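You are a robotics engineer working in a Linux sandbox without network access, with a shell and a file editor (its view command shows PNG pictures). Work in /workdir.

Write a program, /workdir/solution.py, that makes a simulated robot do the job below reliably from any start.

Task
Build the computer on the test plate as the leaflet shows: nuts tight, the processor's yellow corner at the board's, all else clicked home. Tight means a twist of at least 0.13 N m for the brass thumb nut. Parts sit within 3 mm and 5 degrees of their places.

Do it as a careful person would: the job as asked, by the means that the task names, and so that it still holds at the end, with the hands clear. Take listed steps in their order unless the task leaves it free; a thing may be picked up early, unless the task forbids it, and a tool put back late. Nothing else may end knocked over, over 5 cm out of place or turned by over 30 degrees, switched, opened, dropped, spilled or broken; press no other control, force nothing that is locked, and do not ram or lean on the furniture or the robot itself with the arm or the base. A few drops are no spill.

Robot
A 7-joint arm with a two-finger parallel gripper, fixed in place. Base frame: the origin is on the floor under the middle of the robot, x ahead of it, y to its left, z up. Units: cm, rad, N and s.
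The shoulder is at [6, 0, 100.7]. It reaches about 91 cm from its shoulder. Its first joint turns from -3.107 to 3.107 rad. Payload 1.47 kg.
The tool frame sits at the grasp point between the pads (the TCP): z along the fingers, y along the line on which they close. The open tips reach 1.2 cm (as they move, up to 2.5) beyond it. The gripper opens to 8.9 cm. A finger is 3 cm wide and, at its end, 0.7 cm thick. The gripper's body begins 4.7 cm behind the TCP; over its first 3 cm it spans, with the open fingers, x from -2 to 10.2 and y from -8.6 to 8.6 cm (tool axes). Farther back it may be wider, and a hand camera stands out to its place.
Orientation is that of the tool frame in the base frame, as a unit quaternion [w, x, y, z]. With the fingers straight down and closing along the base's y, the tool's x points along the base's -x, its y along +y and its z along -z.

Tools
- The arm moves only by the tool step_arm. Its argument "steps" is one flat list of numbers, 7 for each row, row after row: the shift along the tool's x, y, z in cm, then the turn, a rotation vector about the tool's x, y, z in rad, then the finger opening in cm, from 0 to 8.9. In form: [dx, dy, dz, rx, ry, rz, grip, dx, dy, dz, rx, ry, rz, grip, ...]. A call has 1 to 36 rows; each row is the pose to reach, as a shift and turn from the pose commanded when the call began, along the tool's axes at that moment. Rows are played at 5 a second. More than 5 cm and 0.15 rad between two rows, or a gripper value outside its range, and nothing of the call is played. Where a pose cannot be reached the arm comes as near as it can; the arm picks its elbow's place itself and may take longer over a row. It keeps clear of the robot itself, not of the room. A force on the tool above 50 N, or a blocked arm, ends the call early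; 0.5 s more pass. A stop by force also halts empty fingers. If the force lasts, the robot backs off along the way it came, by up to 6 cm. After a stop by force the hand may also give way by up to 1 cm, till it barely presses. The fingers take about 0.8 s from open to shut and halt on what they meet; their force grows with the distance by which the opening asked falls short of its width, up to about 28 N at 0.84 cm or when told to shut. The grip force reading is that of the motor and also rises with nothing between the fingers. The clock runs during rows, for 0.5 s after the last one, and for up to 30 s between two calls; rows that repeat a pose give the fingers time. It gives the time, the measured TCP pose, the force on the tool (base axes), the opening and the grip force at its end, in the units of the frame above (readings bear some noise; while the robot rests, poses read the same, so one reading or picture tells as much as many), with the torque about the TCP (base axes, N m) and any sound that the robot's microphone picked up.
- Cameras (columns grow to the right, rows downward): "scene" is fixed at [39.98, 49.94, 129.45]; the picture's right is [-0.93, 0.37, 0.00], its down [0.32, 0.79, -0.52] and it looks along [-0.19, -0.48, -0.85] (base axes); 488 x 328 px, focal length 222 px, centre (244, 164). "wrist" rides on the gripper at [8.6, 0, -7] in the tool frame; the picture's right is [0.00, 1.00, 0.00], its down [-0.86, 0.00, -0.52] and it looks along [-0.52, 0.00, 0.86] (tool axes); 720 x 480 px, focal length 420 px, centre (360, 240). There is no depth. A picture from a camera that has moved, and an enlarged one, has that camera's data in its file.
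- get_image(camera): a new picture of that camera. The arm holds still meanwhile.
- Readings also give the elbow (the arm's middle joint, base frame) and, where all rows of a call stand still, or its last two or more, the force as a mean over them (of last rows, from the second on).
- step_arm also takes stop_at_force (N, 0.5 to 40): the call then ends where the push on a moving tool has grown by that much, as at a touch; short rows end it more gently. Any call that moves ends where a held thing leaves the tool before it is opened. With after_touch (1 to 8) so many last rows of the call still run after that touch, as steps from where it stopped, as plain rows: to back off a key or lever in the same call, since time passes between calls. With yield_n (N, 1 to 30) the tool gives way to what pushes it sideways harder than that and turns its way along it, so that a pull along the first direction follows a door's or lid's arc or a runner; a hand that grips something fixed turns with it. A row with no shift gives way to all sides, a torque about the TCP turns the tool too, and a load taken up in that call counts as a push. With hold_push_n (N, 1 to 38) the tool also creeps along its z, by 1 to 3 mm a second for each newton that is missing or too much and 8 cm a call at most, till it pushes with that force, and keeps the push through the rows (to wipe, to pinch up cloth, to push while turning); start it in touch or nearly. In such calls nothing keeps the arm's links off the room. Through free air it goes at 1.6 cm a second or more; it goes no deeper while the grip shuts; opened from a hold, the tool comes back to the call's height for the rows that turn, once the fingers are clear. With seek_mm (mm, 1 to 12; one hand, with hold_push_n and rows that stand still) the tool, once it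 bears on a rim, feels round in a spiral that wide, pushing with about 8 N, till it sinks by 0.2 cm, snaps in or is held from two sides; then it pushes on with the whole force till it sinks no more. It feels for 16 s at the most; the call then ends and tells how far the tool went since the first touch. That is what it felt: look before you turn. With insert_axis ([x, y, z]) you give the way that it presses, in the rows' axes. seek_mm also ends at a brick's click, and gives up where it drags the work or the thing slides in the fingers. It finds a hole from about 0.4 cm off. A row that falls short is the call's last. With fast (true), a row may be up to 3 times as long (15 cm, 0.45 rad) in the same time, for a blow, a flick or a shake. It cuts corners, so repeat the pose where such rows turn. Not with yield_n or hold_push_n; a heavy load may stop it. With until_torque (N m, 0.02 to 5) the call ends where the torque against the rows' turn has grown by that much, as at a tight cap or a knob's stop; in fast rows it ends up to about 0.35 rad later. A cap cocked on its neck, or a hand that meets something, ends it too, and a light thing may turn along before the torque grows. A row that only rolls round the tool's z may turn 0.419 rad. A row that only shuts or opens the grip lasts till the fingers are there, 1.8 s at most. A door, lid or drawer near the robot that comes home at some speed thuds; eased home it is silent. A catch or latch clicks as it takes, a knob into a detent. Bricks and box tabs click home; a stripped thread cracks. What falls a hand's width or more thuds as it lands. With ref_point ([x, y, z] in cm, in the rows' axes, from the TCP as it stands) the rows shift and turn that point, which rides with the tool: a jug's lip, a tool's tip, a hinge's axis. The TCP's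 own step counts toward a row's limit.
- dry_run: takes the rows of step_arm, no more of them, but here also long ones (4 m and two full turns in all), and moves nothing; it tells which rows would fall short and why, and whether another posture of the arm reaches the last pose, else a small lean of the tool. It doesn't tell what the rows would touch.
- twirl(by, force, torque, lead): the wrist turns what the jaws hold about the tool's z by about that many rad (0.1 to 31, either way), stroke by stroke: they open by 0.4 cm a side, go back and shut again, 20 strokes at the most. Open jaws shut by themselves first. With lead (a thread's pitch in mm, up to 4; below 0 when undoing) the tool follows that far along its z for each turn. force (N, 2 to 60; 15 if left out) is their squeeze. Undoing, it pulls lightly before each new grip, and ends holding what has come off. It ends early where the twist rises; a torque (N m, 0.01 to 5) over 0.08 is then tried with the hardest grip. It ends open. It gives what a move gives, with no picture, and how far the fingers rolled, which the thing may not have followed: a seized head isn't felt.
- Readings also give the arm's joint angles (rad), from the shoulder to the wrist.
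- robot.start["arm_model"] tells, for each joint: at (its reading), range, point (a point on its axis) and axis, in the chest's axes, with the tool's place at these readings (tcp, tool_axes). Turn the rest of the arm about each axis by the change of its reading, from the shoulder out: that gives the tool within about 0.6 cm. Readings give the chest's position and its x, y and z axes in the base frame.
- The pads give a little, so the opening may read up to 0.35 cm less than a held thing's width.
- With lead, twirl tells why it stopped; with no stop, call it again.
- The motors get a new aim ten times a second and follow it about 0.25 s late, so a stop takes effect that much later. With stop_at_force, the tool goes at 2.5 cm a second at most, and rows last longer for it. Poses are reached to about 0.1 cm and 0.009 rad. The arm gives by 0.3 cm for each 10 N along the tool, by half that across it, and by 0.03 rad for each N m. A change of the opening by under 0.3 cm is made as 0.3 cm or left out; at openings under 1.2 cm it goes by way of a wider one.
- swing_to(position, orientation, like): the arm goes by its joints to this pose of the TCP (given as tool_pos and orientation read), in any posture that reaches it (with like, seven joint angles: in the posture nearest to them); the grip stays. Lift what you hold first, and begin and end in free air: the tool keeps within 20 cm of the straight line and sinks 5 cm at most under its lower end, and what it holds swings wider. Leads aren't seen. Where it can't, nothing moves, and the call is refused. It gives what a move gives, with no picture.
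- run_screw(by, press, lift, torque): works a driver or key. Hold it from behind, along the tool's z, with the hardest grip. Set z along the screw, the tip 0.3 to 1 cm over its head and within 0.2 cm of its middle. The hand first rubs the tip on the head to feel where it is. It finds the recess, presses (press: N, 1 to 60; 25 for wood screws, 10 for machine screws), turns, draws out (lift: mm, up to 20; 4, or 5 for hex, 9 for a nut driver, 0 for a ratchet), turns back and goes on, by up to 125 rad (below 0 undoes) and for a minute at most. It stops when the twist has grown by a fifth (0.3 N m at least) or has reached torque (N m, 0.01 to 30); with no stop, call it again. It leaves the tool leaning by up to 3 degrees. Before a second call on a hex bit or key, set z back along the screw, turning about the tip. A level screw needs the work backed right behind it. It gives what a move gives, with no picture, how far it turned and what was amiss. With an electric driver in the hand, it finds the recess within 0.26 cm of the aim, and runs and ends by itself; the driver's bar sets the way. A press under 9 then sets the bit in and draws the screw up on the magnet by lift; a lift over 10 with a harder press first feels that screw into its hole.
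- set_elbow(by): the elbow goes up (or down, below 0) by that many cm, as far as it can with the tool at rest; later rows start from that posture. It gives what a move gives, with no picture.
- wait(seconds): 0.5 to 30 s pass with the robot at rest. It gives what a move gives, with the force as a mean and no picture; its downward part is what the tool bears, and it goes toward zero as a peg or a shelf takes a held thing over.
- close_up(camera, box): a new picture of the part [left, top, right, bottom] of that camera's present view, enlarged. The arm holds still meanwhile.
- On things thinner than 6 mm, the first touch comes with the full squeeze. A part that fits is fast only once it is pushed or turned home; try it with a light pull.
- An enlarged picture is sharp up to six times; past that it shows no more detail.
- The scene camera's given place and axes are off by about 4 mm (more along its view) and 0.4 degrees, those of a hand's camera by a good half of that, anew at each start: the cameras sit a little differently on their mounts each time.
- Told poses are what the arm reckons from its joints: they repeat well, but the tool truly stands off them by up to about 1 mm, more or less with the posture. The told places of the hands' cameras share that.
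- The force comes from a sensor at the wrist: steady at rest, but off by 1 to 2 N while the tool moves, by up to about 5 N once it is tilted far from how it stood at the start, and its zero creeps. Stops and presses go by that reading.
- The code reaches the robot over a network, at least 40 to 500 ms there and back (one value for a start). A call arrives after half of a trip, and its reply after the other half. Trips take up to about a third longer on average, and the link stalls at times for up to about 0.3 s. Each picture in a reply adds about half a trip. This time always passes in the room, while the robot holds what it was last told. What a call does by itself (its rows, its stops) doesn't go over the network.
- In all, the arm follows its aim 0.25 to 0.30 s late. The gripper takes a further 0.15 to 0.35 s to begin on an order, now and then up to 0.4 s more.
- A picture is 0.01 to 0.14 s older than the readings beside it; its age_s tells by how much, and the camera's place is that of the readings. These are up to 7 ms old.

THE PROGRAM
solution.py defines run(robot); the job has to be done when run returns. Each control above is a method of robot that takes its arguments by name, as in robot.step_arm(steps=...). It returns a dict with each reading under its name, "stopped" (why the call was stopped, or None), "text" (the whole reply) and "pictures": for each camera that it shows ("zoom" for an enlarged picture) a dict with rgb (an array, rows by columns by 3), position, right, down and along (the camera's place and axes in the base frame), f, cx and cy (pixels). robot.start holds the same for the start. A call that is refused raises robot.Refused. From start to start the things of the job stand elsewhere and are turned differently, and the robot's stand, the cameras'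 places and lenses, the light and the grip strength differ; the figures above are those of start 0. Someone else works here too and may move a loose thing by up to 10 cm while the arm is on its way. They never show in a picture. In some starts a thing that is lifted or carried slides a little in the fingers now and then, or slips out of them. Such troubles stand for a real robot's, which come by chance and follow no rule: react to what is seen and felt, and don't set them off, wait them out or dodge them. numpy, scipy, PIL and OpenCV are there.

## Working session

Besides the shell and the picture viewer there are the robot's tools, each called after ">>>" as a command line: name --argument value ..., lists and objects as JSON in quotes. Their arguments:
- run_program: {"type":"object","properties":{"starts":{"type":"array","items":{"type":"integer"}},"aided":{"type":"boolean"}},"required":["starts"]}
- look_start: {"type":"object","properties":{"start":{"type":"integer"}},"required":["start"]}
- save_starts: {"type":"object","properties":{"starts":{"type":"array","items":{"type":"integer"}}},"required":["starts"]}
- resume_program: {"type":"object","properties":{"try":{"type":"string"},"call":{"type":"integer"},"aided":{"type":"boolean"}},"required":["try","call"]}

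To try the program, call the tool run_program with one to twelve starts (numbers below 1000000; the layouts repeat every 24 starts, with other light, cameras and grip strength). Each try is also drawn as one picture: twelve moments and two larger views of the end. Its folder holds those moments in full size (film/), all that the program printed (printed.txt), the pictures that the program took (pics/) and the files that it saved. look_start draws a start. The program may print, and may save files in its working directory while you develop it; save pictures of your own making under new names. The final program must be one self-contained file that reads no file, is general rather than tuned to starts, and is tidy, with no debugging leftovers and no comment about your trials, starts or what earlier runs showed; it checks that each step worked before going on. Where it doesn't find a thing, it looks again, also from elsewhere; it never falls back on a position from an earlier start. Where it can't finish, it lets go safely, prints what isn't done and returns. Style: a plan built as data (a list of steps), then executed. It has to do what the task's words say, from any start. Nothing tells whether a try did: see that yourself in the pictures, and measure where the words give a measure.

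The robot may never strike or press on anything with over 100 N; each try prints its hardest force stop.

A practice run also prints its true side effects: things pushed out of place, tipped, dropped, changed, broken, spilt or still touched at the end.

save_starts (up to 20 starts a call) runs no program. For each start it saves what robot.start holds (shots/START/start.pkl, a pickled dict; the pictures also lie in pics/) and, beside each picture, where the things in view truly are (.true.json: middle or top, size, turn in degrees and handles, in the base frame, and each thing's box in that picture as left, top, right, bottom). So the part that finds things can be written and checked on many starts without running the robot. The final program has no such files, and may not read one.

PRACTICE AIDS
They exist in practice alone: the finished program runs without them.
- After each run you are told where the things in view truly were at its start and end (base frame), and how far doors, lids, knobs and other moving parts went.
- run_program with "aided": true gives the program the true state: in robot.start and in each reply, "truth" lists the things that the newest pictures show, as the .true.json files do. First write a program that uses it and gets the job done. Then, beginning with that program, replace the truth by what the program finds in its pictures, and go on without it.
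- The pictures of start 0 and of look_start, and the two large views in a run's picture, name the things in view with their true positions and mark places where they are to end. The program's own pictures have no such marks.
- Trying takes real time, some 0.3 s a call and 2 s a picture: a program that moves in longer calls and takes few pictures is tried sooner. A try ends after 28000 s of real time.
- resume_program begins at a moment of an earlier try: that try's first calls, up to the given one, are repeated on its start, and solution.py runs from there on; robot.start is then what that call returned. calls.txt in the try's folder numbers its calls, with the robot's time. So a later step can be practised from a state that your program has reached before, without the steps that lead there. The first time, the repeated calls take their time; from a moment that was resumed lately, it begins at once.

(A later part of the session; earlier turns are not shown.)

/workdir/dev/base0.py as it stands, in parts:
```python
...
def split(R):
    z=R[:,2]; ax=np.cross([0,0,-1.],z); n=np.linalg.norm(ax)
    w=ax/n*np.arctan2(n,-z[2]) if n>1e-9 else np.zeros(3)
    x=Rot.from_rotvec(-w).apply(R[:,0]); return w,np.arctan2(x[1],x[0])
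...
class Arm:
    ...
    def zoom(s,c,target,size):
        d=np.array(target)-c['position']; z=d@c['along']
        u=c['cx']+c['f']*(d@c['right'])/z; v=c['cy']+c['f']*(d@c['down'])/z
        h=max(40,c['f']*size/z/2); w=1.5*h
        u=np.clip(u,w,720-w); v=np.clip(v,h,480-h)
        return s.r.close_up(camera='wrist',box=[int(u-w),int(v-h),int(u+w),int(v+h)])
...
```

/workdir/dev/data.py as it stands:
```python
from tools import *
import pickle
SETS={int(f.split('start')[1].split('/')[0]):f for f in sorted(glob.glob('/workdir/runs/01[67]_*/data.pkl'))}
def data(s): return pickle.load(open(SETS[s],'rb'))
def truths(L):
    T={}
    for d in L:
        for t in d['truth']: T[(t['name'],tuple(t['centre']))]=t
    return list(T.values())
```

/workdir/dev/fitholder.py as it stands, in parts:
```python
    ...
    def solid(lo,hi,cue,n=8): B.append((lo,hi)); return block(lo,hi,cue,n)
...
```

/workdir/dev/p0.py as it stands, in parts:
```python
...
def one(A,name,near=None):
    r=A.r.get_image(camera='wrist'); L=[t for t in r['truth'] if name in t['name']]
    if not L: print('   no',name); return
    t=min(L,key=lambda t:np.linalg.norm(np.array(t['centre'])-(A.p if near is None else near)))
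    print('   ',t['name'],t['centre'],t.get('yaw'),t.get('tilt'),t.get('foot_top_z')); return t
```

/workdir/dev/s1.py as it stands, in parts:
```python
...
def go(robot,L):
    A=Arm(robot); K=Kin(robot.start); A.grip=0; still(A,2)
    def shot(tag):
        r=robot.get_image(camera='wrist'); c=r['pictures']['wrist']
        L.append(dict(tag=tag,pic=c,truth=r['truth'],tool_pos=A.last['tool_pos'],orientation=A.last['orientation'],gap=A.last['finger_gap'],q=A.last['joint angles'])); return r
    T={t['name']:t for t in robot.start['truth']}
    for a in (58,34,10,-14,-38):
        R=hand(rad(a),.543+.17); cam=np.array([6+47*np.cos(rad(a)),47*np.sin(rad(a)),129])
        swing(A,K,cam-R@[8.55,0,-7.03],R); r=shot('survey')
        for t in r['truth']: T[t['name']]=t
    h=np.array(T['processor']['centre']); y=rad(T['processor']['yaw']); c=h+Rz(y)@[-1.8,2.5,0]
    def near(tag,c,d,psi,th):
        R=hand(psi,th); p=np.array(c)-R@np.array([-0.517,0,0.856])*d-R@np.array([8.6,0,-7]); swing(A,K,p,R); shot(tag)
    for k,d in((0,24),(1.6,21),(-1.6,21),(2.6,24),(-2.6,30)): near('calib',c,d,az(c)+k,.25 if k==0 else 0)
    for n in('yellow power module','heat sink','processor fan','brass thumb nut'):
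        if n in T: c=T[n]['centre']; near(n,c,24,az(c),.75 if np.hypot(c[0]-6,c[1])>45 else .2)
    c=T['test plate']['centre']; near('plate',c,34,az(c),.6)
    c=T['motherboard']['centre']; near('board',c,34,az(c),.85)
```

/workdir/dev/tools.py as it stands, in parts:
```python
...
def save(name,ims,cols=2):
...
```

View /workdir/view/a.png

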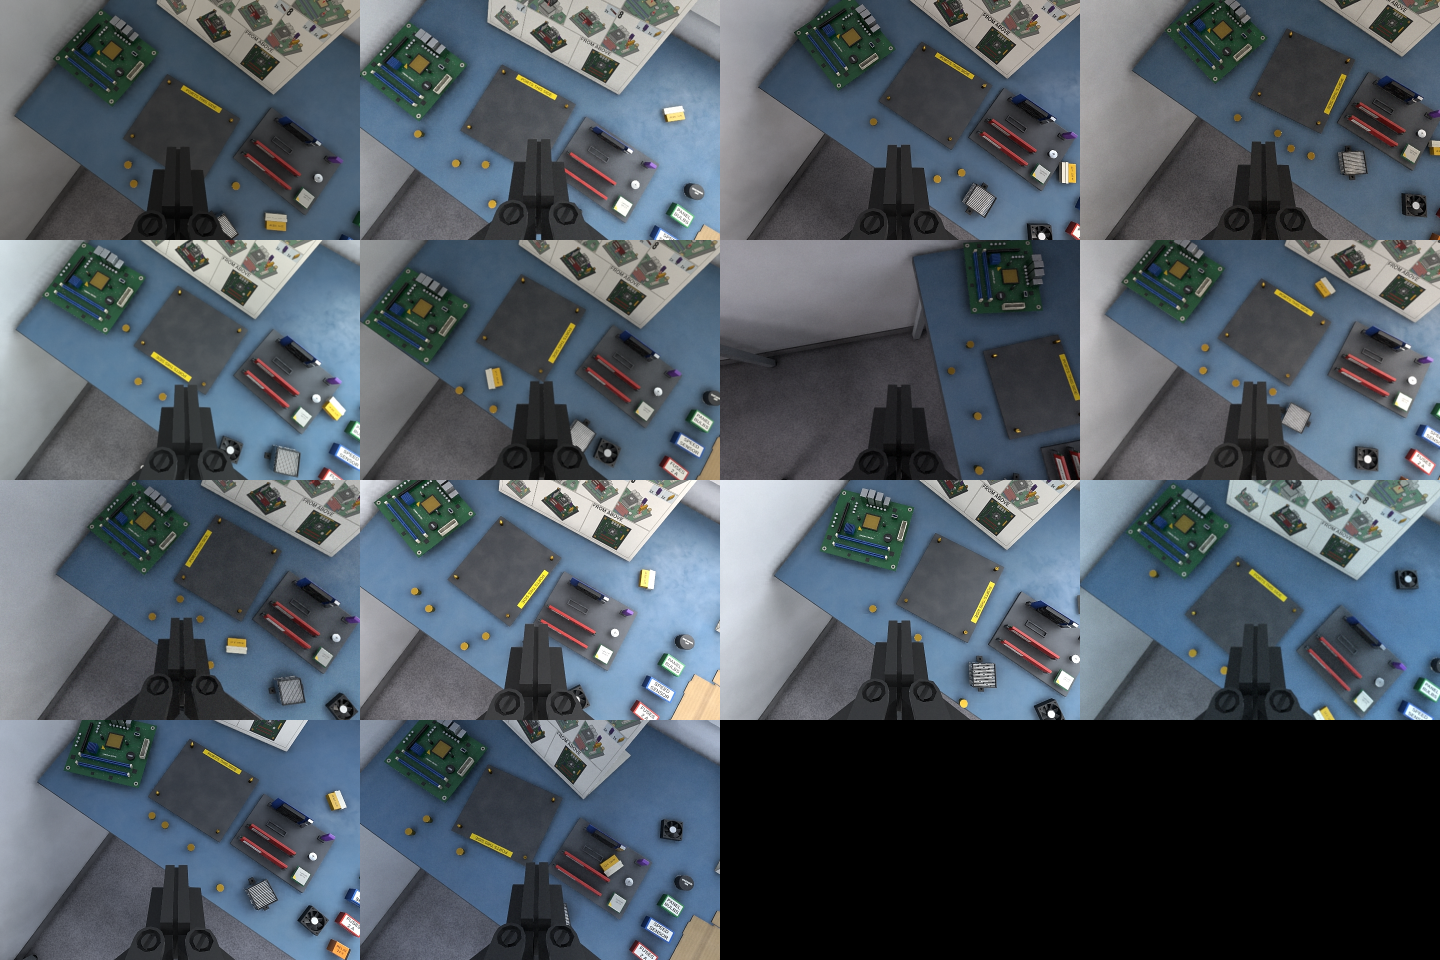

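```bash
mkdir -p /workdir/dev/src; cd /workdir/dev/src
cat > 10_geometry.py <<'E'
"""Builds the computer on the test plate, in the order of the leaflet.

Things are found by fitting the outlines of their models to wrist pictures. Grasps and
put-downs are chosen against a height map of the bench. Each part is lined up with its
seat in one picture of both, pushed home, and checked by sound, touch and sight.
Lengths are in cm, angles in rad; a pose is a 4 x 4 matrix.
"""
from collections import namedtuple
from itertools import product

import cv2
import numpy as np
from scipy.spatial.transform import Rotation

# ------------------------------------------------------------------ geometry

X, Y, Z = np.eye(3)


def pose(position=(0, 0, 0), axes=np.eye(3)):
    matrix = np.eye(4)
    matrix[:3, :3], matrix[:3, 3] = axes, position
    return matrix


def spin(vector):
    """The pose that turns by a rotation vector."""
    return pose(axes=cv2.Rodrigues(np.asarray(vector, float))[0])


def at(x=0.0, y=0.0, z=0.0, yaw=0.0):
    return pose((x, y, z)) @ spin(Z * yaw)


def inverse(frame):
    return pose(-frame[:3, 3] @ frame[:3, :3], frame[:3, :3].T)


def place(frame, points):
    return np.asarray(points) @ frame[:3, :3].T + frame[:3, 3]


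def turned(frame, vector, pivot):
    """The frame turned about a point, by a rotation vector in the base's axes."""
    return pose(pivot) @ spin(vector) @ pose(-np.asarray(pivot)) @ frame


def turn_of(frame):
    return Rotation.from_matrix(frame[:3, :3]).as_rotvec()


def apart(a, b):
    """Distance and angle between two poses."""
    return np.linalg.norm(a[:3, 3] - b[:3, 3]), np.linalg.norm(turn_of(inverse(a) @ b))


def unit(vectors):
    return vectors / (np.linalg.norm(vectors, axis=-1, keepdims=True) + 1e-12)


def wrap(angle):
    return (angle + np.pi) % (2 * np.pi) - np.pi


def corners(low, high):
    return np.array(list(product(*zip(low, high))), float)


def spaced(length, spacing):
    """Fractions from 0 to 1 that divide a length into steps no longer than the spacing."""
    return np.linspace(0, 1, int(np.ceil(abs(length) / spacing - 1e-9)) + 1)

E
cat > 20_shapes.py <<'E'

# ------------------------------------------------------------------ models of the things

# A cue says how the inside of an outline differs from the outside, as weights of the
# four channels of a view: lightness, redness, greenness and yellowness.
LIGHT, RED, GREEN, YELLOW = np.eye(4)
DARK, PURPLE, BLUE = -LIGHT, -GREEN, -YELLOW
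NOT_BLUE, NOT_GREEN, NOT_RED = YELLOW, -GREEN, -RED

# The patch of colour by which a thing is first noticed.
Mark = namedtuple("Mark", "cue centre width area")
# A block of a part that the fingers may pinch across one axis, and where along it.
Hold = namedtuple("Hold", "axis low high shifts cost", defaults=[(0,), 0.0])


class Shape:
    """Edge points for the camera, and solids for the hand to keep clear of."""

    def __init__(self, spacing, mark, holds=(), symmetry=1, rests=(Z,), feel=None):
        self.spacing, self.mark, self.holds = spacing, mark, holds
        self.symmetry = symmetry  # how many turns about z leave it the same
        self.rests = rests        # its directions that can point up when it lies still
        self.feel = feel          # a point to touch where the grasp's height is critical
        self.edges = np.zeros((0, 20))
        self.solids, self.blinds = [], []

    def edge(self, start, end, face_a, face_b, inward, cue, rounding=0.0, count=None):
        """An edge is seen as an outline where just one of its two faces is in view."""
        count = count or max(2, round(np.linalg.norm(end - start) / self.spacing))
        rows = [np.r_[start + (end - start) * share, unit(end - start), face_a, face_b, inward, cue, rounding]
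                for share in 0.1 + 0.8 * (np.arange(count) + 0.5) / count]
        self.edges = np.vstack([self.edges, rows])

    def face(self, cue, points, normal=Z, count=None):
        points = np.array(points, float)
        for start, end in zip(points, np.roll(points, -1, axis=0)):
            inward = unit(np.cross(normal, end - start))
            inward *= np.sign(inward @ (points.mean(axis=0) - start))
            self.edge(start, end, normal, np.zeros(3), inward, cue, count=count)

    def patch(self, cue, x, y, z, length, width, normal=Z):
        signs = [(-1, -1), (1, -1), (1, 1), (-1, 1)]
        self.face(cue, [(x + i * length / 2, y + j * width / 2, z) for i, j in signs], normal)

    def disc(self, cue, x, y, z, radius, count=12, normal=Z):
        ring = np.arange(count) * 2 * np.pi / count
        outer = radius / np.cos(np.pi / count)
        self.face(cue, [(x + outer * np.cos(a), y + outer * np.sin(a), z) for a in ring], normal, count=1)

    def box(self, cue, x, y, z, length, width, rounding=0.0):
        """A block around (x, y) between the two heights z; without a cue it is only solid."""
        limits = np.array([(x - length / 2, y - width / 2, z[0]), (x + length / 2, y + width / 2, z[1])])
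        self.solids.append(corners(*limits))
        self.blinds.append(limits + [[0.03 + rounding], [-0.03 - rounding]])
        if cue is None:
            return
        for along, i, j in product(range(3), (0, 1), (0, 1)):
            first, second = (along + 1) % 3, (along + 2) % 3
            start, end = limits.copy()
            start[first] = end[first] = limits[i, first]
            start[second] = end[second] = limits[j, second]
            face_a, face_b = np.eye(3)[first] * (2 * i - 1), np.eye(3)[second] * (2 * j - 1)
            self.edge(start, end, face_a, face_b, -face_a - face_b, cue, rounding)

    def drum(self, cue, x, y, z, radius, count=16):
        half = np.pi / count
        ring = [np.array([np.cos(a), np.sin(a), 0]) for a in np.arange(2 * count + 1) * half]
        self.solids.append(np.array([(x, y, height) + radius * out for out in ring[::2] for height in z]))
        self.blinds.append(np.array([(x - 0.69 * radius, y - 0.69 * radius, z[0] + 0.03),
                                     (x + 0.69 * radius, y + 0.69 * radius, z[1] - 0.03)]))
        if cue is None:
            return
        for before, out, after in zip(ring[::2], ring[1::2], ring[2::2]):
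            foot, head = [(x, y, height) + radius * out for height in z]
            self.edge(foot, head, before, after, -out, cue)
            for rim, cap in ((foot, -Z), (head, Z)):
                along = 0.01 * np.cross(Z, out)
                self.edge(rim - along, rim + along, out, cap, -out - cap, cue, count=1)

    def include(self, other, frame):
        edges = other.edges.copy()
        edges[:, :15] = (edges[:, :15].reshape(-1, 5, 3) @ frame[:3, :3].T).reshape(-1, 15)
        edges[:, :3] += frame[:3, 3]
        self.edges = np.vstack([self.edges, edges])
        self.blinds += [np.sort(place(frame, blind), axis=0) for blind in other.blinds]

    @property
    def outline(self):
        return np.vstack(self.solids)

    @property
    def radius(self):
        return np.linalg.norm(self.outline - self.mark.centre, axis=1).max()

    def variants(self, frame):
        """All poses that look the same as this one."""
        return [frame @ at(yaw=2 * np.pi * k / self.symmetry) for k in range(self.symmetry)]

    def resting(self, up):
        """The pose in which it lies on z = 0 with this direction of its own pointing up."""
        turn = spin(X * np.pi if up @ Z < -0.5 else np.cross(up, Z) * np.pi / 2)
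        return at(z=-place(turn, self.outline)[:, 2].min()) @ turn


STUDS = [(9.5, 8.5), (-9.5, 8.5), (9.5, -8.5), (-9.5, -8.5)]
PLATE_TOP, STUD_TOP, BOARD_LEVEL, HOLDER_TOP, REST_LEVEL = 0.95, 3.0, 2.16, 0.8, 2.66
ROUND = 24


def plate_shape():
    shape = Shape(1.2, Mark(YELLOW, (0, 9.4, PLATE_TOP), 1.6, 19))
    shape.box(NOT_BLUE, 0, 0, (0, PLATE_TOP), 23, 21, rounding=0.1)
    for _ in range(3):
        shape.patch(YELLOW, 0, 9.4, PLATE_TOP, 12, 1.6)
    for x, y in STUDS:
        shape.drum(YELLOW, x, y, (PLATE_TOP, 2.0), 0.42, count=8)
        shape.drum(YELLOW, x, y, (2.0, STUD_TOP - 0.1), 0.2, count=8)
    return shape


def board_shape():
    """Its origin lies in the middle of its upper face."""
    holds = [Hold(1, (-2, -7.19, 0.04), (2, -3.91, 0.62))]
    shape = Shape(0.9, Mark(GREEN, (0, 0, 0), 16, 330), holds, feel=(0, -2.4, 0))
    shape.box(GREEN, 0, 0, (-0.16, 0), 21, 19)
    for x, y in STUDS:
        shape.disc(LIGHT, x, y, 0, 0.56, count=16)
    capacitors = ([(x, 6.3) for x in range(-2, 4)] + [(-5, 3.4 + 0.9 * k) for k in range(4)]
                  + [(-9.2, -2 + 1.2 * k) for k in range(4)])
    for x, y in capacitors:
        shape.drum(None, x, y, (0, 0.57), 0.3)
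        shape.disc(LIGHT, x, y, 0.57, 0.29, count=6)
    shape.box(None, 0.5, 2, (0, 0.5), 4.4, 4.4)
    shape.patch(NOT_GREEN, 0.5, 2, 0.48, 4.4, 4.4)
    shape.face(RED, [(-2.5, -1, 0), (-1.25, -1, 0), (-2.5, 0.25, 0)])
    for y in (-4.3, -6.8):
        shape.box(BLUE, 0, y, (0, 0.62), 14, 0.78, rounding=0.08)
        for x in (-7.17, 7.17):
            shape.box(None, x, y, (0, 1.17), 0.41, 0.67)
            shape.patch(LIGHT, x, y, 1.17, 0.41, 0.67)
    shape.box(NOT_GREEN, -7.2, 1.2, (0, 0.72), 0.67, 8.94, rounding=0.08)
    shape.box(BLUE, -4.4, -1.7, (0, 1.56), 2.2, 2.2)
    shape.drum(NOT_GREEN, 6, -1.3, (0, 0.52), 1.19)
    for x in (-3.05, 4.05):
        shape.drum(NOT_GREEN, x, 2, (0, 0.77), 0.39, count=8)
        shape.drum(None, x, 2, (0.77, 1.74), 0.16)
    for x, width, top in [(-3.1, 1.7, 2.67), (-1, 1.7, 2.97), (1.1, 1.7, 2.67), (3.1, 1.4, 1.57)]:
        shape.box(None, x, 8.3, (0, top), width, 2.4)
        shape.patch(LIGHT, x, 8.3, top, width, 2.4)
    shape.box(NOT_GREEN + LIGHT, 9.2, 1.5, (0, 1.1), 1.3, 5.4, rounding=0.05)
    shape.box(None, 6.2, 4.8, (0, 1.26), 1.53, 0.79)
    shape.patch(LIGHT, 6.2, 4.8, 1.26, 1.53, 0.79)
    return shape


def nut_shape():
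    holds = [Hold(1, (-0.3, -0.93, 0.75), (0.3, 0.93, 2.08))]
    shape = Shape(0.3, Mark(YELLOW, (0, 0, 2.08), 1.8, 3.2), holds, symmetry=ROUND)
    shape.drum(NOT_BLUE, 0, 0, (0, 1.18), 0.63)
    shape.drum(NOT_BLUE, 0, 0, (1.18, 2.08), 0.91)
    shape.disc(RED + LIGHT, 0, 0, 2.08, 0.9, count=40)
    return shape


def processor_shape():
    holds = [Hold(axis, (-1.63, -1.63, 0.15), (1.63, 1.63, 0.43)) for axis in (0, 1)]
    shape = Shape(0.35, Mark(LIGHT, (0, 0, 0.43), 3.2, 10.5), holds, feel=(0, 0, 0.43))
    shape.box(GREEN, 0, 0, (0, 0.15), 3.75, 3.75)
    shape.box(None, 0, 0, (0.15, 0.43), 3.25, 3.25)
    shape.patch(LIGHT, 0, 0, 0.41, 3.25, 3.25)
    shape.face(YELLOW, [(-1.55, -1.55, 0.43), (-0.65, -1.55, 0.43), (-1.55, -0.65, 0.43)], count=7)
    return shape


def cell_shape():
    holds = [Hold(1, (-0.3, -1, 0), (0.3, 1, 0.32))]
    shape = Shape(0.3, Mark(LIGHT, (0, 0, 0.32), 2, 3.1), holds, symmetry=ROUND, feel=(0, 0, 0.32))
    shape.drum(None, 0, 0, (0, 0.32), 1.0)
    shape.disc(LIGHT, 0, 0, 0.31, 0.99, count=36)
    return shape


def sink_shape():
    holds = [Hold(axis, (-2.8, -2.8, 1.4), (2.8, 2.8, 3.0), cost=cost) for axis, cost in ((1, 0), (0, 1))]
    shape = Shape(0.45, Mark(NOT_BLUE, (0, 0, 2), 5.6, 42), holds, symmetry=2)
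    shape.box(None, 0, 0, (0, 2.55), 5.2, 5.2)
    shape.box(DARK, 0, 0, (2.55, 3.0), 5.6, 5.6, rounding=0.12)
    for x in (-3.5, 3.5):
        shape.box(DARK, x, 0, (0, 0.39), 1.6, 1.4, rounding=0.03)
    return shape


def fan_shape():
    holds = [Hold(1, (-2.5, -2.5, 0.5), (2.5, 2.5, 1.5))]
    shape = Shape(0.5, Mark(LIGHT, (0, 0, 1.4), 1.7, 2.3), holds, symmetry=4)
    shape.box(DARK, 0, 0, (0, 1.5), 5, 5, rounding=0.05)
    shape.disc(LIGHT, 0, 0, 1.49, 0.84, count=30)
    return shape


def memory_shape():
    holds = [Hold(1, (-1.5, -0.3, 1.6), (1.5, 0.3, 3.2), shifts=(0, -2, 2))]
    shape = Shape(0.6, Mark(RED, (0, 0, 2.4), 1.0, 16), holds)
    shape.box(None, 0, 0, (0, 3.1), 13.3, 0.13)
    shape.box(RED, 0, 0, (0.75, 3.2), 12.7, 0.6, rounding=0.05)
    shape.face(NOT_RED, [(-5.6, -0.3, 1.3), (-0.7, -0.3, 1.3), (-0.7, -0.3, 2.6), (-5.6, -0.3, 2.6)], -Y)
    for x in (-6.35, 6.35):
        shape.edge(np.array([x, -0.25, 3.18]), np.array([x, 0.25, 3.18]), Z, -X * np.sign(x) * 0, -X * np.sign(x), RED, count=4)
    return shape


def dongle_shape():
    holds = [Hold(axis, (-0.85, -0.45, 2.5), (0.85, 0.45, 4.2), cost=cost) for axis, cost in ((1, 0), (0, 0.5))]
    shape = Shape(0.2, Mark(PURPLE, (0, 0, 3.2), 1.2, 2.6), holds)
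    shape.box(None, 0, 0, (0, 1.2), 1.2, 0.45)
    shape.box(PURPLE, 0, 0, (1.2, 4.2), 1.7, 0.9, rounding=0.2)
    return shape


def module_shape():
    holds = [Hold(0, (-0.59, -1.5, 1.9), (0.59, 1.5, 3.6)),
             Hold(1, (-0.59, -2.3, 2.2), (0.59, 2.3, 3.6), shifts=(0, -0.4, 0.4), cost=0.5),
             Hold(1, (-0.6, -2.62, 0.95), (0.6, 2.62, 1.64), cost=1),
             Hold(2, (-0.46, -1.5, 0), (0.46, 1.5, 3.6), cost=1)]
    shape = Shape(0.35, Mark(YELLOW, (0, 0, 2.6), 2, 9.5), holds, symmetry=2, rests=(X, Z))
    shape.box(LIGHT, 0, 0, (0, 0.95), 0.93, 5.0, rounding=0.03)
    shape.box(LIGHT, 0, 0, (0.95, 1.64), 1.2, 5.24, rounding=0.05)
    shape.box(YELLOW, 0, 0, (1.64, 3.6), 1.18, 4.6, rounding=0.05)
    for x in (-0.59, 0.59):
        shape.edge(np.array([x, -2.3, 1.66]), np.array([x, 2.3, 1.66]), X * np.sign(x), 0 * X, Z, YELLOW)
    return shape


def card_shape():
    """Its circuit board lies in the plane x = 0, with its own heat sink on the +x side."""
    holds = [Hold(0, (-0.08, -1.4, 3.7), (0.92, 1.4, 5.4), shifts=(0, -1.4, 1.4))]
    shape = Shape(0.5, Mark(DARK, (0.4, 0, 4), 1.5, 14), holds)
    shape.box(None, 0, 0, (0, 1.9), 0.16, 8.5)
    shape.box(BLUE, 0, 0, (1.9, 5.8), 0.16, 10)
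    shape.box(DARK, 0.5, 0, (1.9, 5.4), 0.84, 6)
    shape.box(None, 0.41, 4.4, (1.9, 5.5), 0.67, 1.2)
    shape.face(LIGHT, [(0.08, 3.8, 5.5), (0.75, 3.8, 5.5), (0.75, 5, 5.5), (0.08, 5, 5.5)], count=4)
    return shape


def leaflet_shape():
    """A tent of card; its origin is the middle of the foot of its printed face."""
    shape = Shape(1.5, Mark(LIGHT, (0, 0, 0), 20, 800))
    shape.face(LIGHT + NOT_BLUE, [(-21, 0, 0), (21, 0, 0), (21, 4.83, 13.25), (-21, 4.83, 13.25)],
               normal=unit(np.array([0, -26.5, 9.65])))
    shape.edges = shape.edges[shape.edges[:, 2] < 13.2]
    for share in np.linspace(0.05, 1, 20):
        shape.box(None, 0, 9.65, (0, 26.5 * share), 42, 19.3 * (1.05 - share))
    shape.blinds = []
    return shape


PLATE, BOARD, NUT, LEAFLET = plate_shape(), board_shape(), nut_shape(), leaflet_shape()
PROCESSOR, CELL, SINK, FAN = processor_shape(), cell_shape(), sink_shape(), fan_shape()
MEMORY, DONGLE, MODULE, CARD = memory_shape(), dongle_shape(), module_shape(), card_shape()

# The pockets of the parts holder, whose origin is in the middle of its upper face.
POCKETS = {
    "processor": (PROCESSOR, at(7.8, -5.5, 1)),
    "coin cell": (CELL, at(7.8, 0.5, 1)),
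    "first memory module": (MEMORY, at(-3.2, -6.2)),
    "second memory module": (MEMORY, at(-3.2, -2.2)),
    "dongle": (DONGLE, at(7.8, 6.2)),
    "graphics card": (CARD, at(-3.2, 6.2, 0, -np.pi / 2)),
}


def holder_shape(stocked):
    shape = Shape(0.8, Mark(RED, (-3.2, -2.2, 2.4), 1.0, 16))
    shape.box(NOT_BLUE, 0, 0, (-HOLDER_TOP, 0), 22, 17, rounding=0.05)
    for y, length in ((-6.2, 13.9), (-2.2, 13.9), (6.2, 10.6)):
        shape.box(None, -3.2, y, (0, 0.7), length, 0.7)
    shape.box(None, -3.2, 1.8, (0, 0.5), 5.7, 1.6)
    shape.box(None, 7.8, 6.2, (0, 1.0), 1.8, 1.05)
    for part, frame in POCKETS.values() if stocked else ():
        shape.include(part, frame)
    return shape


HOLDER, STOCKED_HOLDER = holder_shape(False), holder_shape(True)


class Thing:
    def __init__(self, name, shape, frame):
        self.name, self.shape, self.pose = name, shape, frame

    @property
    def centre(self):
        return place(self.pose, self.shape.mark.centre)

E
cat > 30_vision.py <<'E'

# ------------------------------------------------------------------ the hand

CAMERA = pose((8.57, 0, -7.03), np.array([[0, 1, 0], [-0.8558, 0, -0.5173], [-0.5173, 0, 0.8558]]).T)


def tip_reach(gap):
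    """How far beyond the TCP the fingertips are at this opening."""
    return np.interp(gap, [0, 1.2, 2, 3, 4, 5.5, 7, 8.9], [2.42, 2.51, 2.51, 2.47, 2.38, 2.18, 1.83, 1.19])


def finger_blocks(gap, opened=None):
    """The blocks that the fingers fill, or sweep between two openings, in the tool's frame."""
    tip, outer = tip_reach(gap), (opened or gap) / 2
    sections = [(1.5, 0.73, 0, 1.85), (1.5, 1.3, 1.85, 3.9), (1.7, 2.6, 3.9, 5.5), (1.9, 4.5, 5.5, 7.2)]
    return [((-half, side * gap / 2, tip - end), (half, side * (outer + thickness), tip - start))
            for half, thickness, start, end in sections for side in (-1, 1)]


# ------------------------------------------------------------------ vision

# How firmly a pose is known before a fit: cm along, then rad about, three axes.
LYING = (2, 2, 0.02, 0.002, 0.002, 0.3)
LEANING = (2, 2, 0.4, 0.15, 0.15, 0.3)
FREE_HEIGHT = (2, 2, 3, 0.002, 0.002, 0.3)


class View:
    """One wrist picture. All views share the error of the camera's mount."""

    def __init__(self, picture, gap, mount):
        axes = np.array([picture["right"], picture["down"], picture["along"]], float).T
        self.told = pose(picture["position"], Rotation.from_matrix(axes).as_matrix())
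        self.tool, self.mount = self.told @ inverse(CAMERA), mount
        self.f, self.middle = picture["f"], np.array([picture["cx"], picture["cy"]]) - 0.5
        self.rgb = picture["rgb"]
        self.layers = {}
        self.clear = np.pad(np.ones(np.subtract(self.rgb.shape[:2], 8), np.uint8), 4)
        for block in finger_blocks(gap):
            outline = cv2.convexHull(self.project(place(self.tool, corners(*block)))[0].astype(np.int32))
            cv2.fillConvexPoly(self.clear, outline, 0)
            cv2.polylines(self.clear, [outline], True, 0, 8)

    @property
    def camera(self):
        return self.told @ self.mount

    def project(self, points):
        local = place(inverse(self.camera), points)
        depth = np.maximum(local[..., 2], 0.5)
        return self.f * local[..., :2] / depth[..., None] + self.middle, depth

    def on_level(self, pixel, level):
        camera = self.camera
        ray = camera[:3, :3] @ np.r_[(pixel - self.middle) / self.f, 1]
        return camera[:3, 3] + ray * (level - camera[2, 3]) / min(ray[2], -0.05)

    def index(self, pixels):
        """Row and column of the nearest pixels; the picture's border is never clear."""
        rounded = np.clip(np.rint(pixels), 0, np.subtract(self.clear.shape[::-1], 1)).astype(int)
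        return rounded[..., 1], rounded[..., 0]

    def channels(self, blur):
        """Lightness, redness, greenness and yellowness, blurred by about so many pixels."""
        blur = 0.7 * 2 ** max(0, round(np.log2(blur / 0.7)))
        if blur not in self.layers:
            red, green, blue = cv2.split(cv2.GaussianBlur(self.rgb.astype(np.float32), (0, 0), blur))
            total = red + green + blue + 30
            self.layers[blur] = cv2.merge([0.45 * np.log(total), 2 * (red - green) / total,
                                           2 * (2 * green - red - blue) / total,
                                           1.5 * (red + green - 2 * blue) / total])
        return self.layers[blur]

    def outline(self, shape, frame, others=None, limit=None):
        """The shape's outline from here: points, pixels, inward normals in the picture, cues."""
        eye = self.camera[:3, 3]
        edges = shape.edges
        sight = place(inverse(frame), eye) - edges[:, :3]
        keep = ((edges[:, 6:9] * sight).sum(1) > 0) != ((edges[:, 9:12] * sight).sum(1) > 0)
        edges, sight = edges[keep], sight[keep]
        if limit and len(edges) > limit:
            chosen = np.linspace(0, len(edges) - 1, limit).astype(int)
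            edges, sight = edges[chosen], sight[chosen]
        across = unit(np.cross(edges[:, 3:6], sight))
        across *= np.sign((across * edges[:, 12:15]).sum(1, keepdims=True))
        points = place(frame, edges[:, :3] + edges[:, 19:] * (edges[:, 12:15] - across))
        pixels = self.project(points)[0]
        along = unit(self.project(points + 0.01 * edges[:, 3:6] @ frame[:3, :3].T)[0] - pixels)
        normals = along[:, ::-1] * (1, -1)
        inner = self.project(points + 0.01 * across @ frame[:3, :3].T)[0] - pixels
        normals *= np.sign((inner * normals).sum(1, keepdims=True))
        seen = np.ones(len(points), bool)
        if others is not None:
            seen = (self.clear[self.index(pixels)] > 0) & ~hidden(points, eye, shape, frame)
            for other in others:
                seen[seen] = ~hidden(points[seen], eye, other.shape, other.pose)
        return points[seen], pixels[seen], normals[seen], edges[seen, 15:19]

    def match(self, thing, others, reach):
        """Looks for each outline point's edge within reach; unmatched points get no offset."""
        points, pixels, normals, cues = self.outline(thing.shape, thing.pose, others)
        if len(points) == 0:
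            return points, pixels, normals, np.zeros(0)
        span = max(3, int(reach * self.f / np.median(self.project(points)[1])))
        steps = np.arange(-span - 1, span + 2)
        profile = 0
        for aside in (-1.5, 0, 1.5):
            probe = (pixels + aside * normals[:, ::-1] * (1, -1))[:, None] + steps[:, None] * normals[:, None]
            values = cv2.remap(self.channels(0.7), probe.astype(np.float32), None, cv2.INTER_LINEAR,
                               borderMode=cv2.BORDER_REPLICATE)
            profile = profile + np.einsum("nsc,nc->ns", values, cues) / 3
        slope = (profile[:, 2:] - profile[:, :-2]) / 2
        best = (slope * np.exp(-0.5 * (steps[1:-1] / span) ** 2)).argmax(axis=1)
        inside = np.clip(best, 1, 2 * span - 1)
        before, peak, after = (slope[np.arange(len(best)), inside + k] for k in (-1, 0, 1))
        offsets = inside - span + np.clip(0.5 * (before - after) / np.minimum(before - 2 * peak + after, -1e-9), -1, 1)
        return points, pixels, normals, np.where((best == inside) & (peak > 0.018), offsets, np.nan)

    def blobs(self, mark, level):
        """Points at this height where the picture has a patch of about the mark's colour and size."""
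        scale = self.f / (self.camera[2, 3] - level)
        shrink = max(1.0, mark.width * scale / 8)
        layer = cv2.resize(self.channels(0.7) @ mark.cue.astype(np.float32), None, fx=1 / shrink, fy=1 / shrink,
                           interpolation=cv2.INTER_AREA)
        width = mark.width * scale / shrink
        contrast = cv2.GaussianBlur(layer, (0, 0), width / 6) - cv2.GaussianBlur(layer, (0, 0), width * 1.2)
        found = []
        for threshold in (0.4, 0.2, 0.1):
            _, _, stats, centres = cv2.connectedComponentsWithStats((contrast > threshold).astype(np.uint8))
            for area, centre in zip(stats[1:, 4] * (shrink / scale) ** 2, (centres[1:] + 0.5) * shrink - 0.5):
                point = self.on_level(centre, level)
                if (0.3 < area / mark.area < 2.5 and self.clear[self.index(centre)]
                        and all(np.linalg.norm(point - other) > mark.width / 3 for other in found)):
                    found.append(point)
        return found


def hidden(points, eye, shape, frame):
    """Which points the shape hides from the eye."""
    if not shape.blinds:
        return np.zeros(len(points), bool)
    back = inverse(frame)
    local = place(back, points)[:, None, None]
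    ray = place(back, eye) - local
    crossings = (np.array(shape.blinds) - local) / np.where(abs(ray) < 1e-9, 1e-9, ray)
    enter, leave = crossings.min(axis=2).max(axis=2), crossings.max(axis=2).min(axis=2)
    return ((leave > np.maximum(enter, 0.002)) & (enter < 1)).any(axis=1)


def search(shape, frame, views, span, swing, step):
    """Slides and turns a pose about the vertical to where its outline has the most contrast.

    Gives the score, from -1 to 1, and the pose."""
    pivot = place(frame, shape.mark.centre)
    line = np.arange(-round(span / step), round(span / step) + 1) * step
    shifts = np.array([(x, y, 0) for x in line for y in line])
    if shape.symmetry > 1 and abs(frame[2, 2]) > 0.9:
        swing = 0 if shape.symmetry == ROUND else min(swing, np.pi / shape.symmetry)
    best = (-1.0, frame)
    for yaw in swing * (2 * spaced(2 * swing * shape.radius, step) - 1):
        trial = turned(frame, Z * yaw, pivot)
        total, count, most = 0, 0, 1
        for view in views:
            _, pixels, normals, cues = view.outline(shape, trial, limit=160)
            middle, depth = view.project(pivot)
            probe = max(1.5, 0.8 * step * view.f / depth)
            layer = view.channels(probe / 2.5)
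            moved = pixels + (view.project(pivot + shifts)[0] - middle)[:, None]
            inner, outer = view.index(moved + probe * normals), view.index(moved - probe * normals)
            seen = view.clear[inner] & view.clear[outer]
            contrast = np.einsum("snc,nc->sn", layer[inner] - layer[outer], cues)
            total = total + (np.clip(contrast / 0.25, -1, 1) * seen).sum(axis=1)
            count, most = count + seen.sum(axis=1), max(most, len(pixels))
        scores = total / np.maximum(count, 0.6 * most)
        if scores.max() > best[0]:
            best = (scores.max(), pose(shifts[scores.argmax()]) @ trial)
    return best


def fit(things, views, doubts, reach, others=(), axes=np.eye(3), calibrate=False):
    """Refines the things' poses, and if asked the camera's mount, on the edges in the views.

    Gives for each thing the share of its outline in sight that lies on an edge."""
    size = 6 * len(things) + 6
    frame = np.kron(np.eye(2), axes)
    prior = np.zeros((size, size))
    for k, doubt in enumerate(doubts):
        prior[6 * k:6 * k + 6, 6 * k:6 * k + 6] = frame @ np.diag(np.power(doubt, -2.0)) @ frame.T
    prior[-6:, -6:] = np.diag(np.repeat([0.2, 0.004] if calibrate else [1e-6, 1e-7], 3) ** -2.0)
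    moved = np.zeros(size)
    for reach in reach * np.array([1, 0.7, 0.5, 0.3, 0.2, 0.1]):
        rows, errors, weights, scales, shares = [], [], [], [], []
        for k, thing in enumerate(things):
            near = [other for other in {*things, *others} - {thing}
                    if np.linalg.norm(other.centre - thing.centre) < other.shape.radius + thing.shape.radius + 3]
            fitting, in_sight = 0, 0
            for view in views:
                points, pixels, normals, offsets = view.match(thing, near, reach)
                in_sight += len(points)
                good = np.isfinite(offsets)
                points, pixels, normals, offsets = points[good], pixels[good], normals[good], offsets[good]
                camera, pixel_size = view.camera, view.project(points)[1] / view.f
                fitting += (abs(offsets) < np.maximum(1.2, 0.06 / pixel_size)).sum()
                local = np.c_[normals, -(normals * (pixels - view.middle)).sum(axis=1) / view.f]
                slope = local @ camera[:3, :3].T
                row = np.zeros((len(points), size))
                row[:, 6 * k:6 * k + 6] = np.c_[slope, np.cross(points - thing.centre, slope)]
                row[:, -6:] = -np.c_[local, np.cross(place(inverse(camera), points), local)]
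                noise = np.maximum(0.025, 0.6 * pixel_size)
                rows.append(row)
                errors.append(offsets * pixel_size)
                weights.append(min(1, 20 / max(len(points), 1)) / noise ** 2)
                scales.append(np.maximum(noise * 1.3, reach / 2))
            shares.append(fitting / max(in_sight, 12))
        rows, errors, weights, scales = map(np.concatenate, (rows, errors, weights, scales))
        step = np.zeros(size)
        for _ in range(4):
            robust = weights / (1 + ((errors - rows @ step) / scales) ** 2) ** 2
            step = np.linalg.solve(rows.T @ (rows * robust[:, None]) + prior, rows.T @ (errors * robust) - prior @ moved)
        moved += step
        for thing, change in zip(things, step.reshape(-1, 6)):
            thing.pose = pose(change[:3]) @ turned(thing.pose, change[3:], thing.centre)
        if calibrate:
            views[0].mount[:] = views[0].mount @ pose(step[-6:-3]) @ spin(step[-3:])
    return shares


def coarse_step(shape):
    return np.clip(shape.radius / 14, 0.2, 1.0)


def track(thing, views, span, swing, doubt=LYING, others=()):
    """Finds a thing near where it is thought to be. Gives how well it fits there, up to 1."""
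    step = coarse_step(thing.shape)
    frame = search(thing.shape, thing.pose, views, span, swing, step)[1]
    score, thing.pose = search(thing.shape, frame, views, step, 1.5 * step / thing.shape.radius, step / 2.5)
    share = fit([thing], views, [doubt], max(step / 2, 0.2), others)[0]
    return (score + share) / 2


def detect(shape, views, level, others=(), doubt=LYING):
    """All places where the views may show this shape, best first, as (quality, thing).

    level(point) is the height of what a thing there would lie on."""
    step, guesses = coarse_step(shape), []
    for view, up in product(views, shape.rests):
        rest = shape.resting(up)
        mark = place(rest, shape.mark.centre)
        for point in view.blobs(shape.mark, level(None) + mark[2]):
            point = view.on_level(view.project(point)[0], level(point) + mark[2])
            guesses.append(search(shape, pose(point - mark) @ rest, [view], 4 * step, np.pi, step))
    found, tried = [], []
    for score, frame in sorted(guesses, key=lambda guess: -guess[0]):
        if score < 0.2 or len(tried) == 16:
            break
        if any(apart(frame, twin)[0] < 1 and apart(frame, twin)[1] < 0.4 for twin in tried):
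            continue
        thing = Thing("", shape, frame)
        found.append((track(thing, views, 2 * step, 0.1, doubt, others), thing))
        tried.append(thing.pose)
    distinct = []
    for quality, thing in sorted(found, key=lambda hit: -hit[0]):
        if all(np.linalg.norm(thing.centre - other.centre) > shape.mark.width for _, other in distinct):
            distinct.append((quality, thing))
    return distinct

E
cd ..; cat > lib.py <<'E'
"""loads src/*.py into one namespace for offline tests"""
import glob,sys,time
from data import *
for f in sorted(glob.glob('/workdir/dev/src/*.py')): exec(compile(open(f).read(),f,'exec'))
def trace(*a,**k): pass
def show(*a,**k): pass
exec(open('/workdir/dev/overlay.py').read())
E
cat > overlay.py <<'E'
def overlay(view,things,others=(),sc=1,reach=.1):
    im=cv2.resize(view.rgb,None,fx=sc,fy=sc,interpolation=cv2.INTER_CUBIC)
    e=cv2.resize(cv2.morphologyEx(view.clear,cv2.MORPH_GRADIENT,np.ones((2,2),np.uint8)),None,fx=sc,fy=sc)>0; im[e]=(255,128,0)
    for t in things:
        P,uv,n,off=view.match(t,[o for o in {*things,*others} if o is not t],reach)
        for u,o in zip(uv,off):
            cv2.circle(im,tuple(int(x) for x in np.round(((u+.5)*sc-.5)*16)),14,(0,255,255) if not abs(o)<1.5 else (255,0,255),-1,cv2.LINE_AA,4)
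    return im
def yaw_of(T): return np.degrees(np.arctan2(T[1,0],T[0,0]))
def brief(T): return f'({T[0,3]:.2f},{T[1,3]:.2f},{T[2,3]:.2f}|{yaw_of(T):.1f} t{np.degrees(np.arccos(np.clip(T[2,2],-1,1))):.1f})'
E
cat > t_detect.py <<'E'
from lib import *
KINDS={'plate':(PLATE,'test plate',74,1),'board':(BOARD,'motherboard',76.5,1),'holder':(STOCKED_HOLDER,None,74,1),'nut':(NUT,'brass thumb nut',74,4),'sink':(SINK,'heat sink',74,1),'fan':(FAN,'processor fan',74,1),'module':(MODULE,'yellow power module',74,1)}
kinds=sys.argv[1].split(',') if sys.argv[1]!='all' else list(KINDS)
for s in ([int(a) for a in sys.argv[2:]] or SETS):
    L=data(s); m=np.eye(4); V=[View(d['pic'],0,m) for d in L if d['tag']=='survey']; T=truths(L); o=f'{s}'; th=[]
    for k in kinds:
        sh,name,z,n=KINDS[k]; t0=time.time(); H=detect(sh,V,lambda p:z); o+=f' | {k} {time.time()-t0:.1f}s'
        for q,t in H[:n+1]:
            c=place(t.pose,(sh.outline.min(0)+sh.outline.max(0))/2) if name else place(t.pose,(7.8,-5.5,1))
            e=min([np.hypot(*(np.array(x['centre'])-c)[:2]) for x in T if x['name']==(name or 'processor')]+[99])
            o+=f' {q:.2f}/{e:.1f}'
        th+=[t for q,t in H[:n]]
    print(o,flush=True)
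save('a',[overlay(v,th) for v in V[:4]])
E
python3 t_detect.py all 58 71
```

```text
58 | plate 13.0s 0.71/0.4 0.31/23.0 | board 0.5s 0.82/0.4 | holder 5.7s 0.61/0.5 0.22/21.7 | nut 0.4s 0.87/0.4 0.79/0.4 0.63/0.5 0.44/12.7 0.42/11.7 | sink 2.0s 0.32/53.1 0.30/74.4 | fan 1.9s 0.31/73.4 0.31/75.4 | module 16.1s 0.53/31.7 0.49/33.9
71 | plate 17.2s 0.74/0.3 0.34/28.3 | board 0.4s 0.88/0.2 | holder 3.7s 0.71/0.1 0.19/69.9 | nut 0.4s 0.94/0.2 0.92/0.2 0.90/0.2 0.90/0.1 0.55/36.0 | sink 2.4s 0.47/0.1 0.37/52.4 | fan 1.9s 0.81/0.2 0.38/69.0 | module 17.0s 0.48/68.2 0.44/7.1
```

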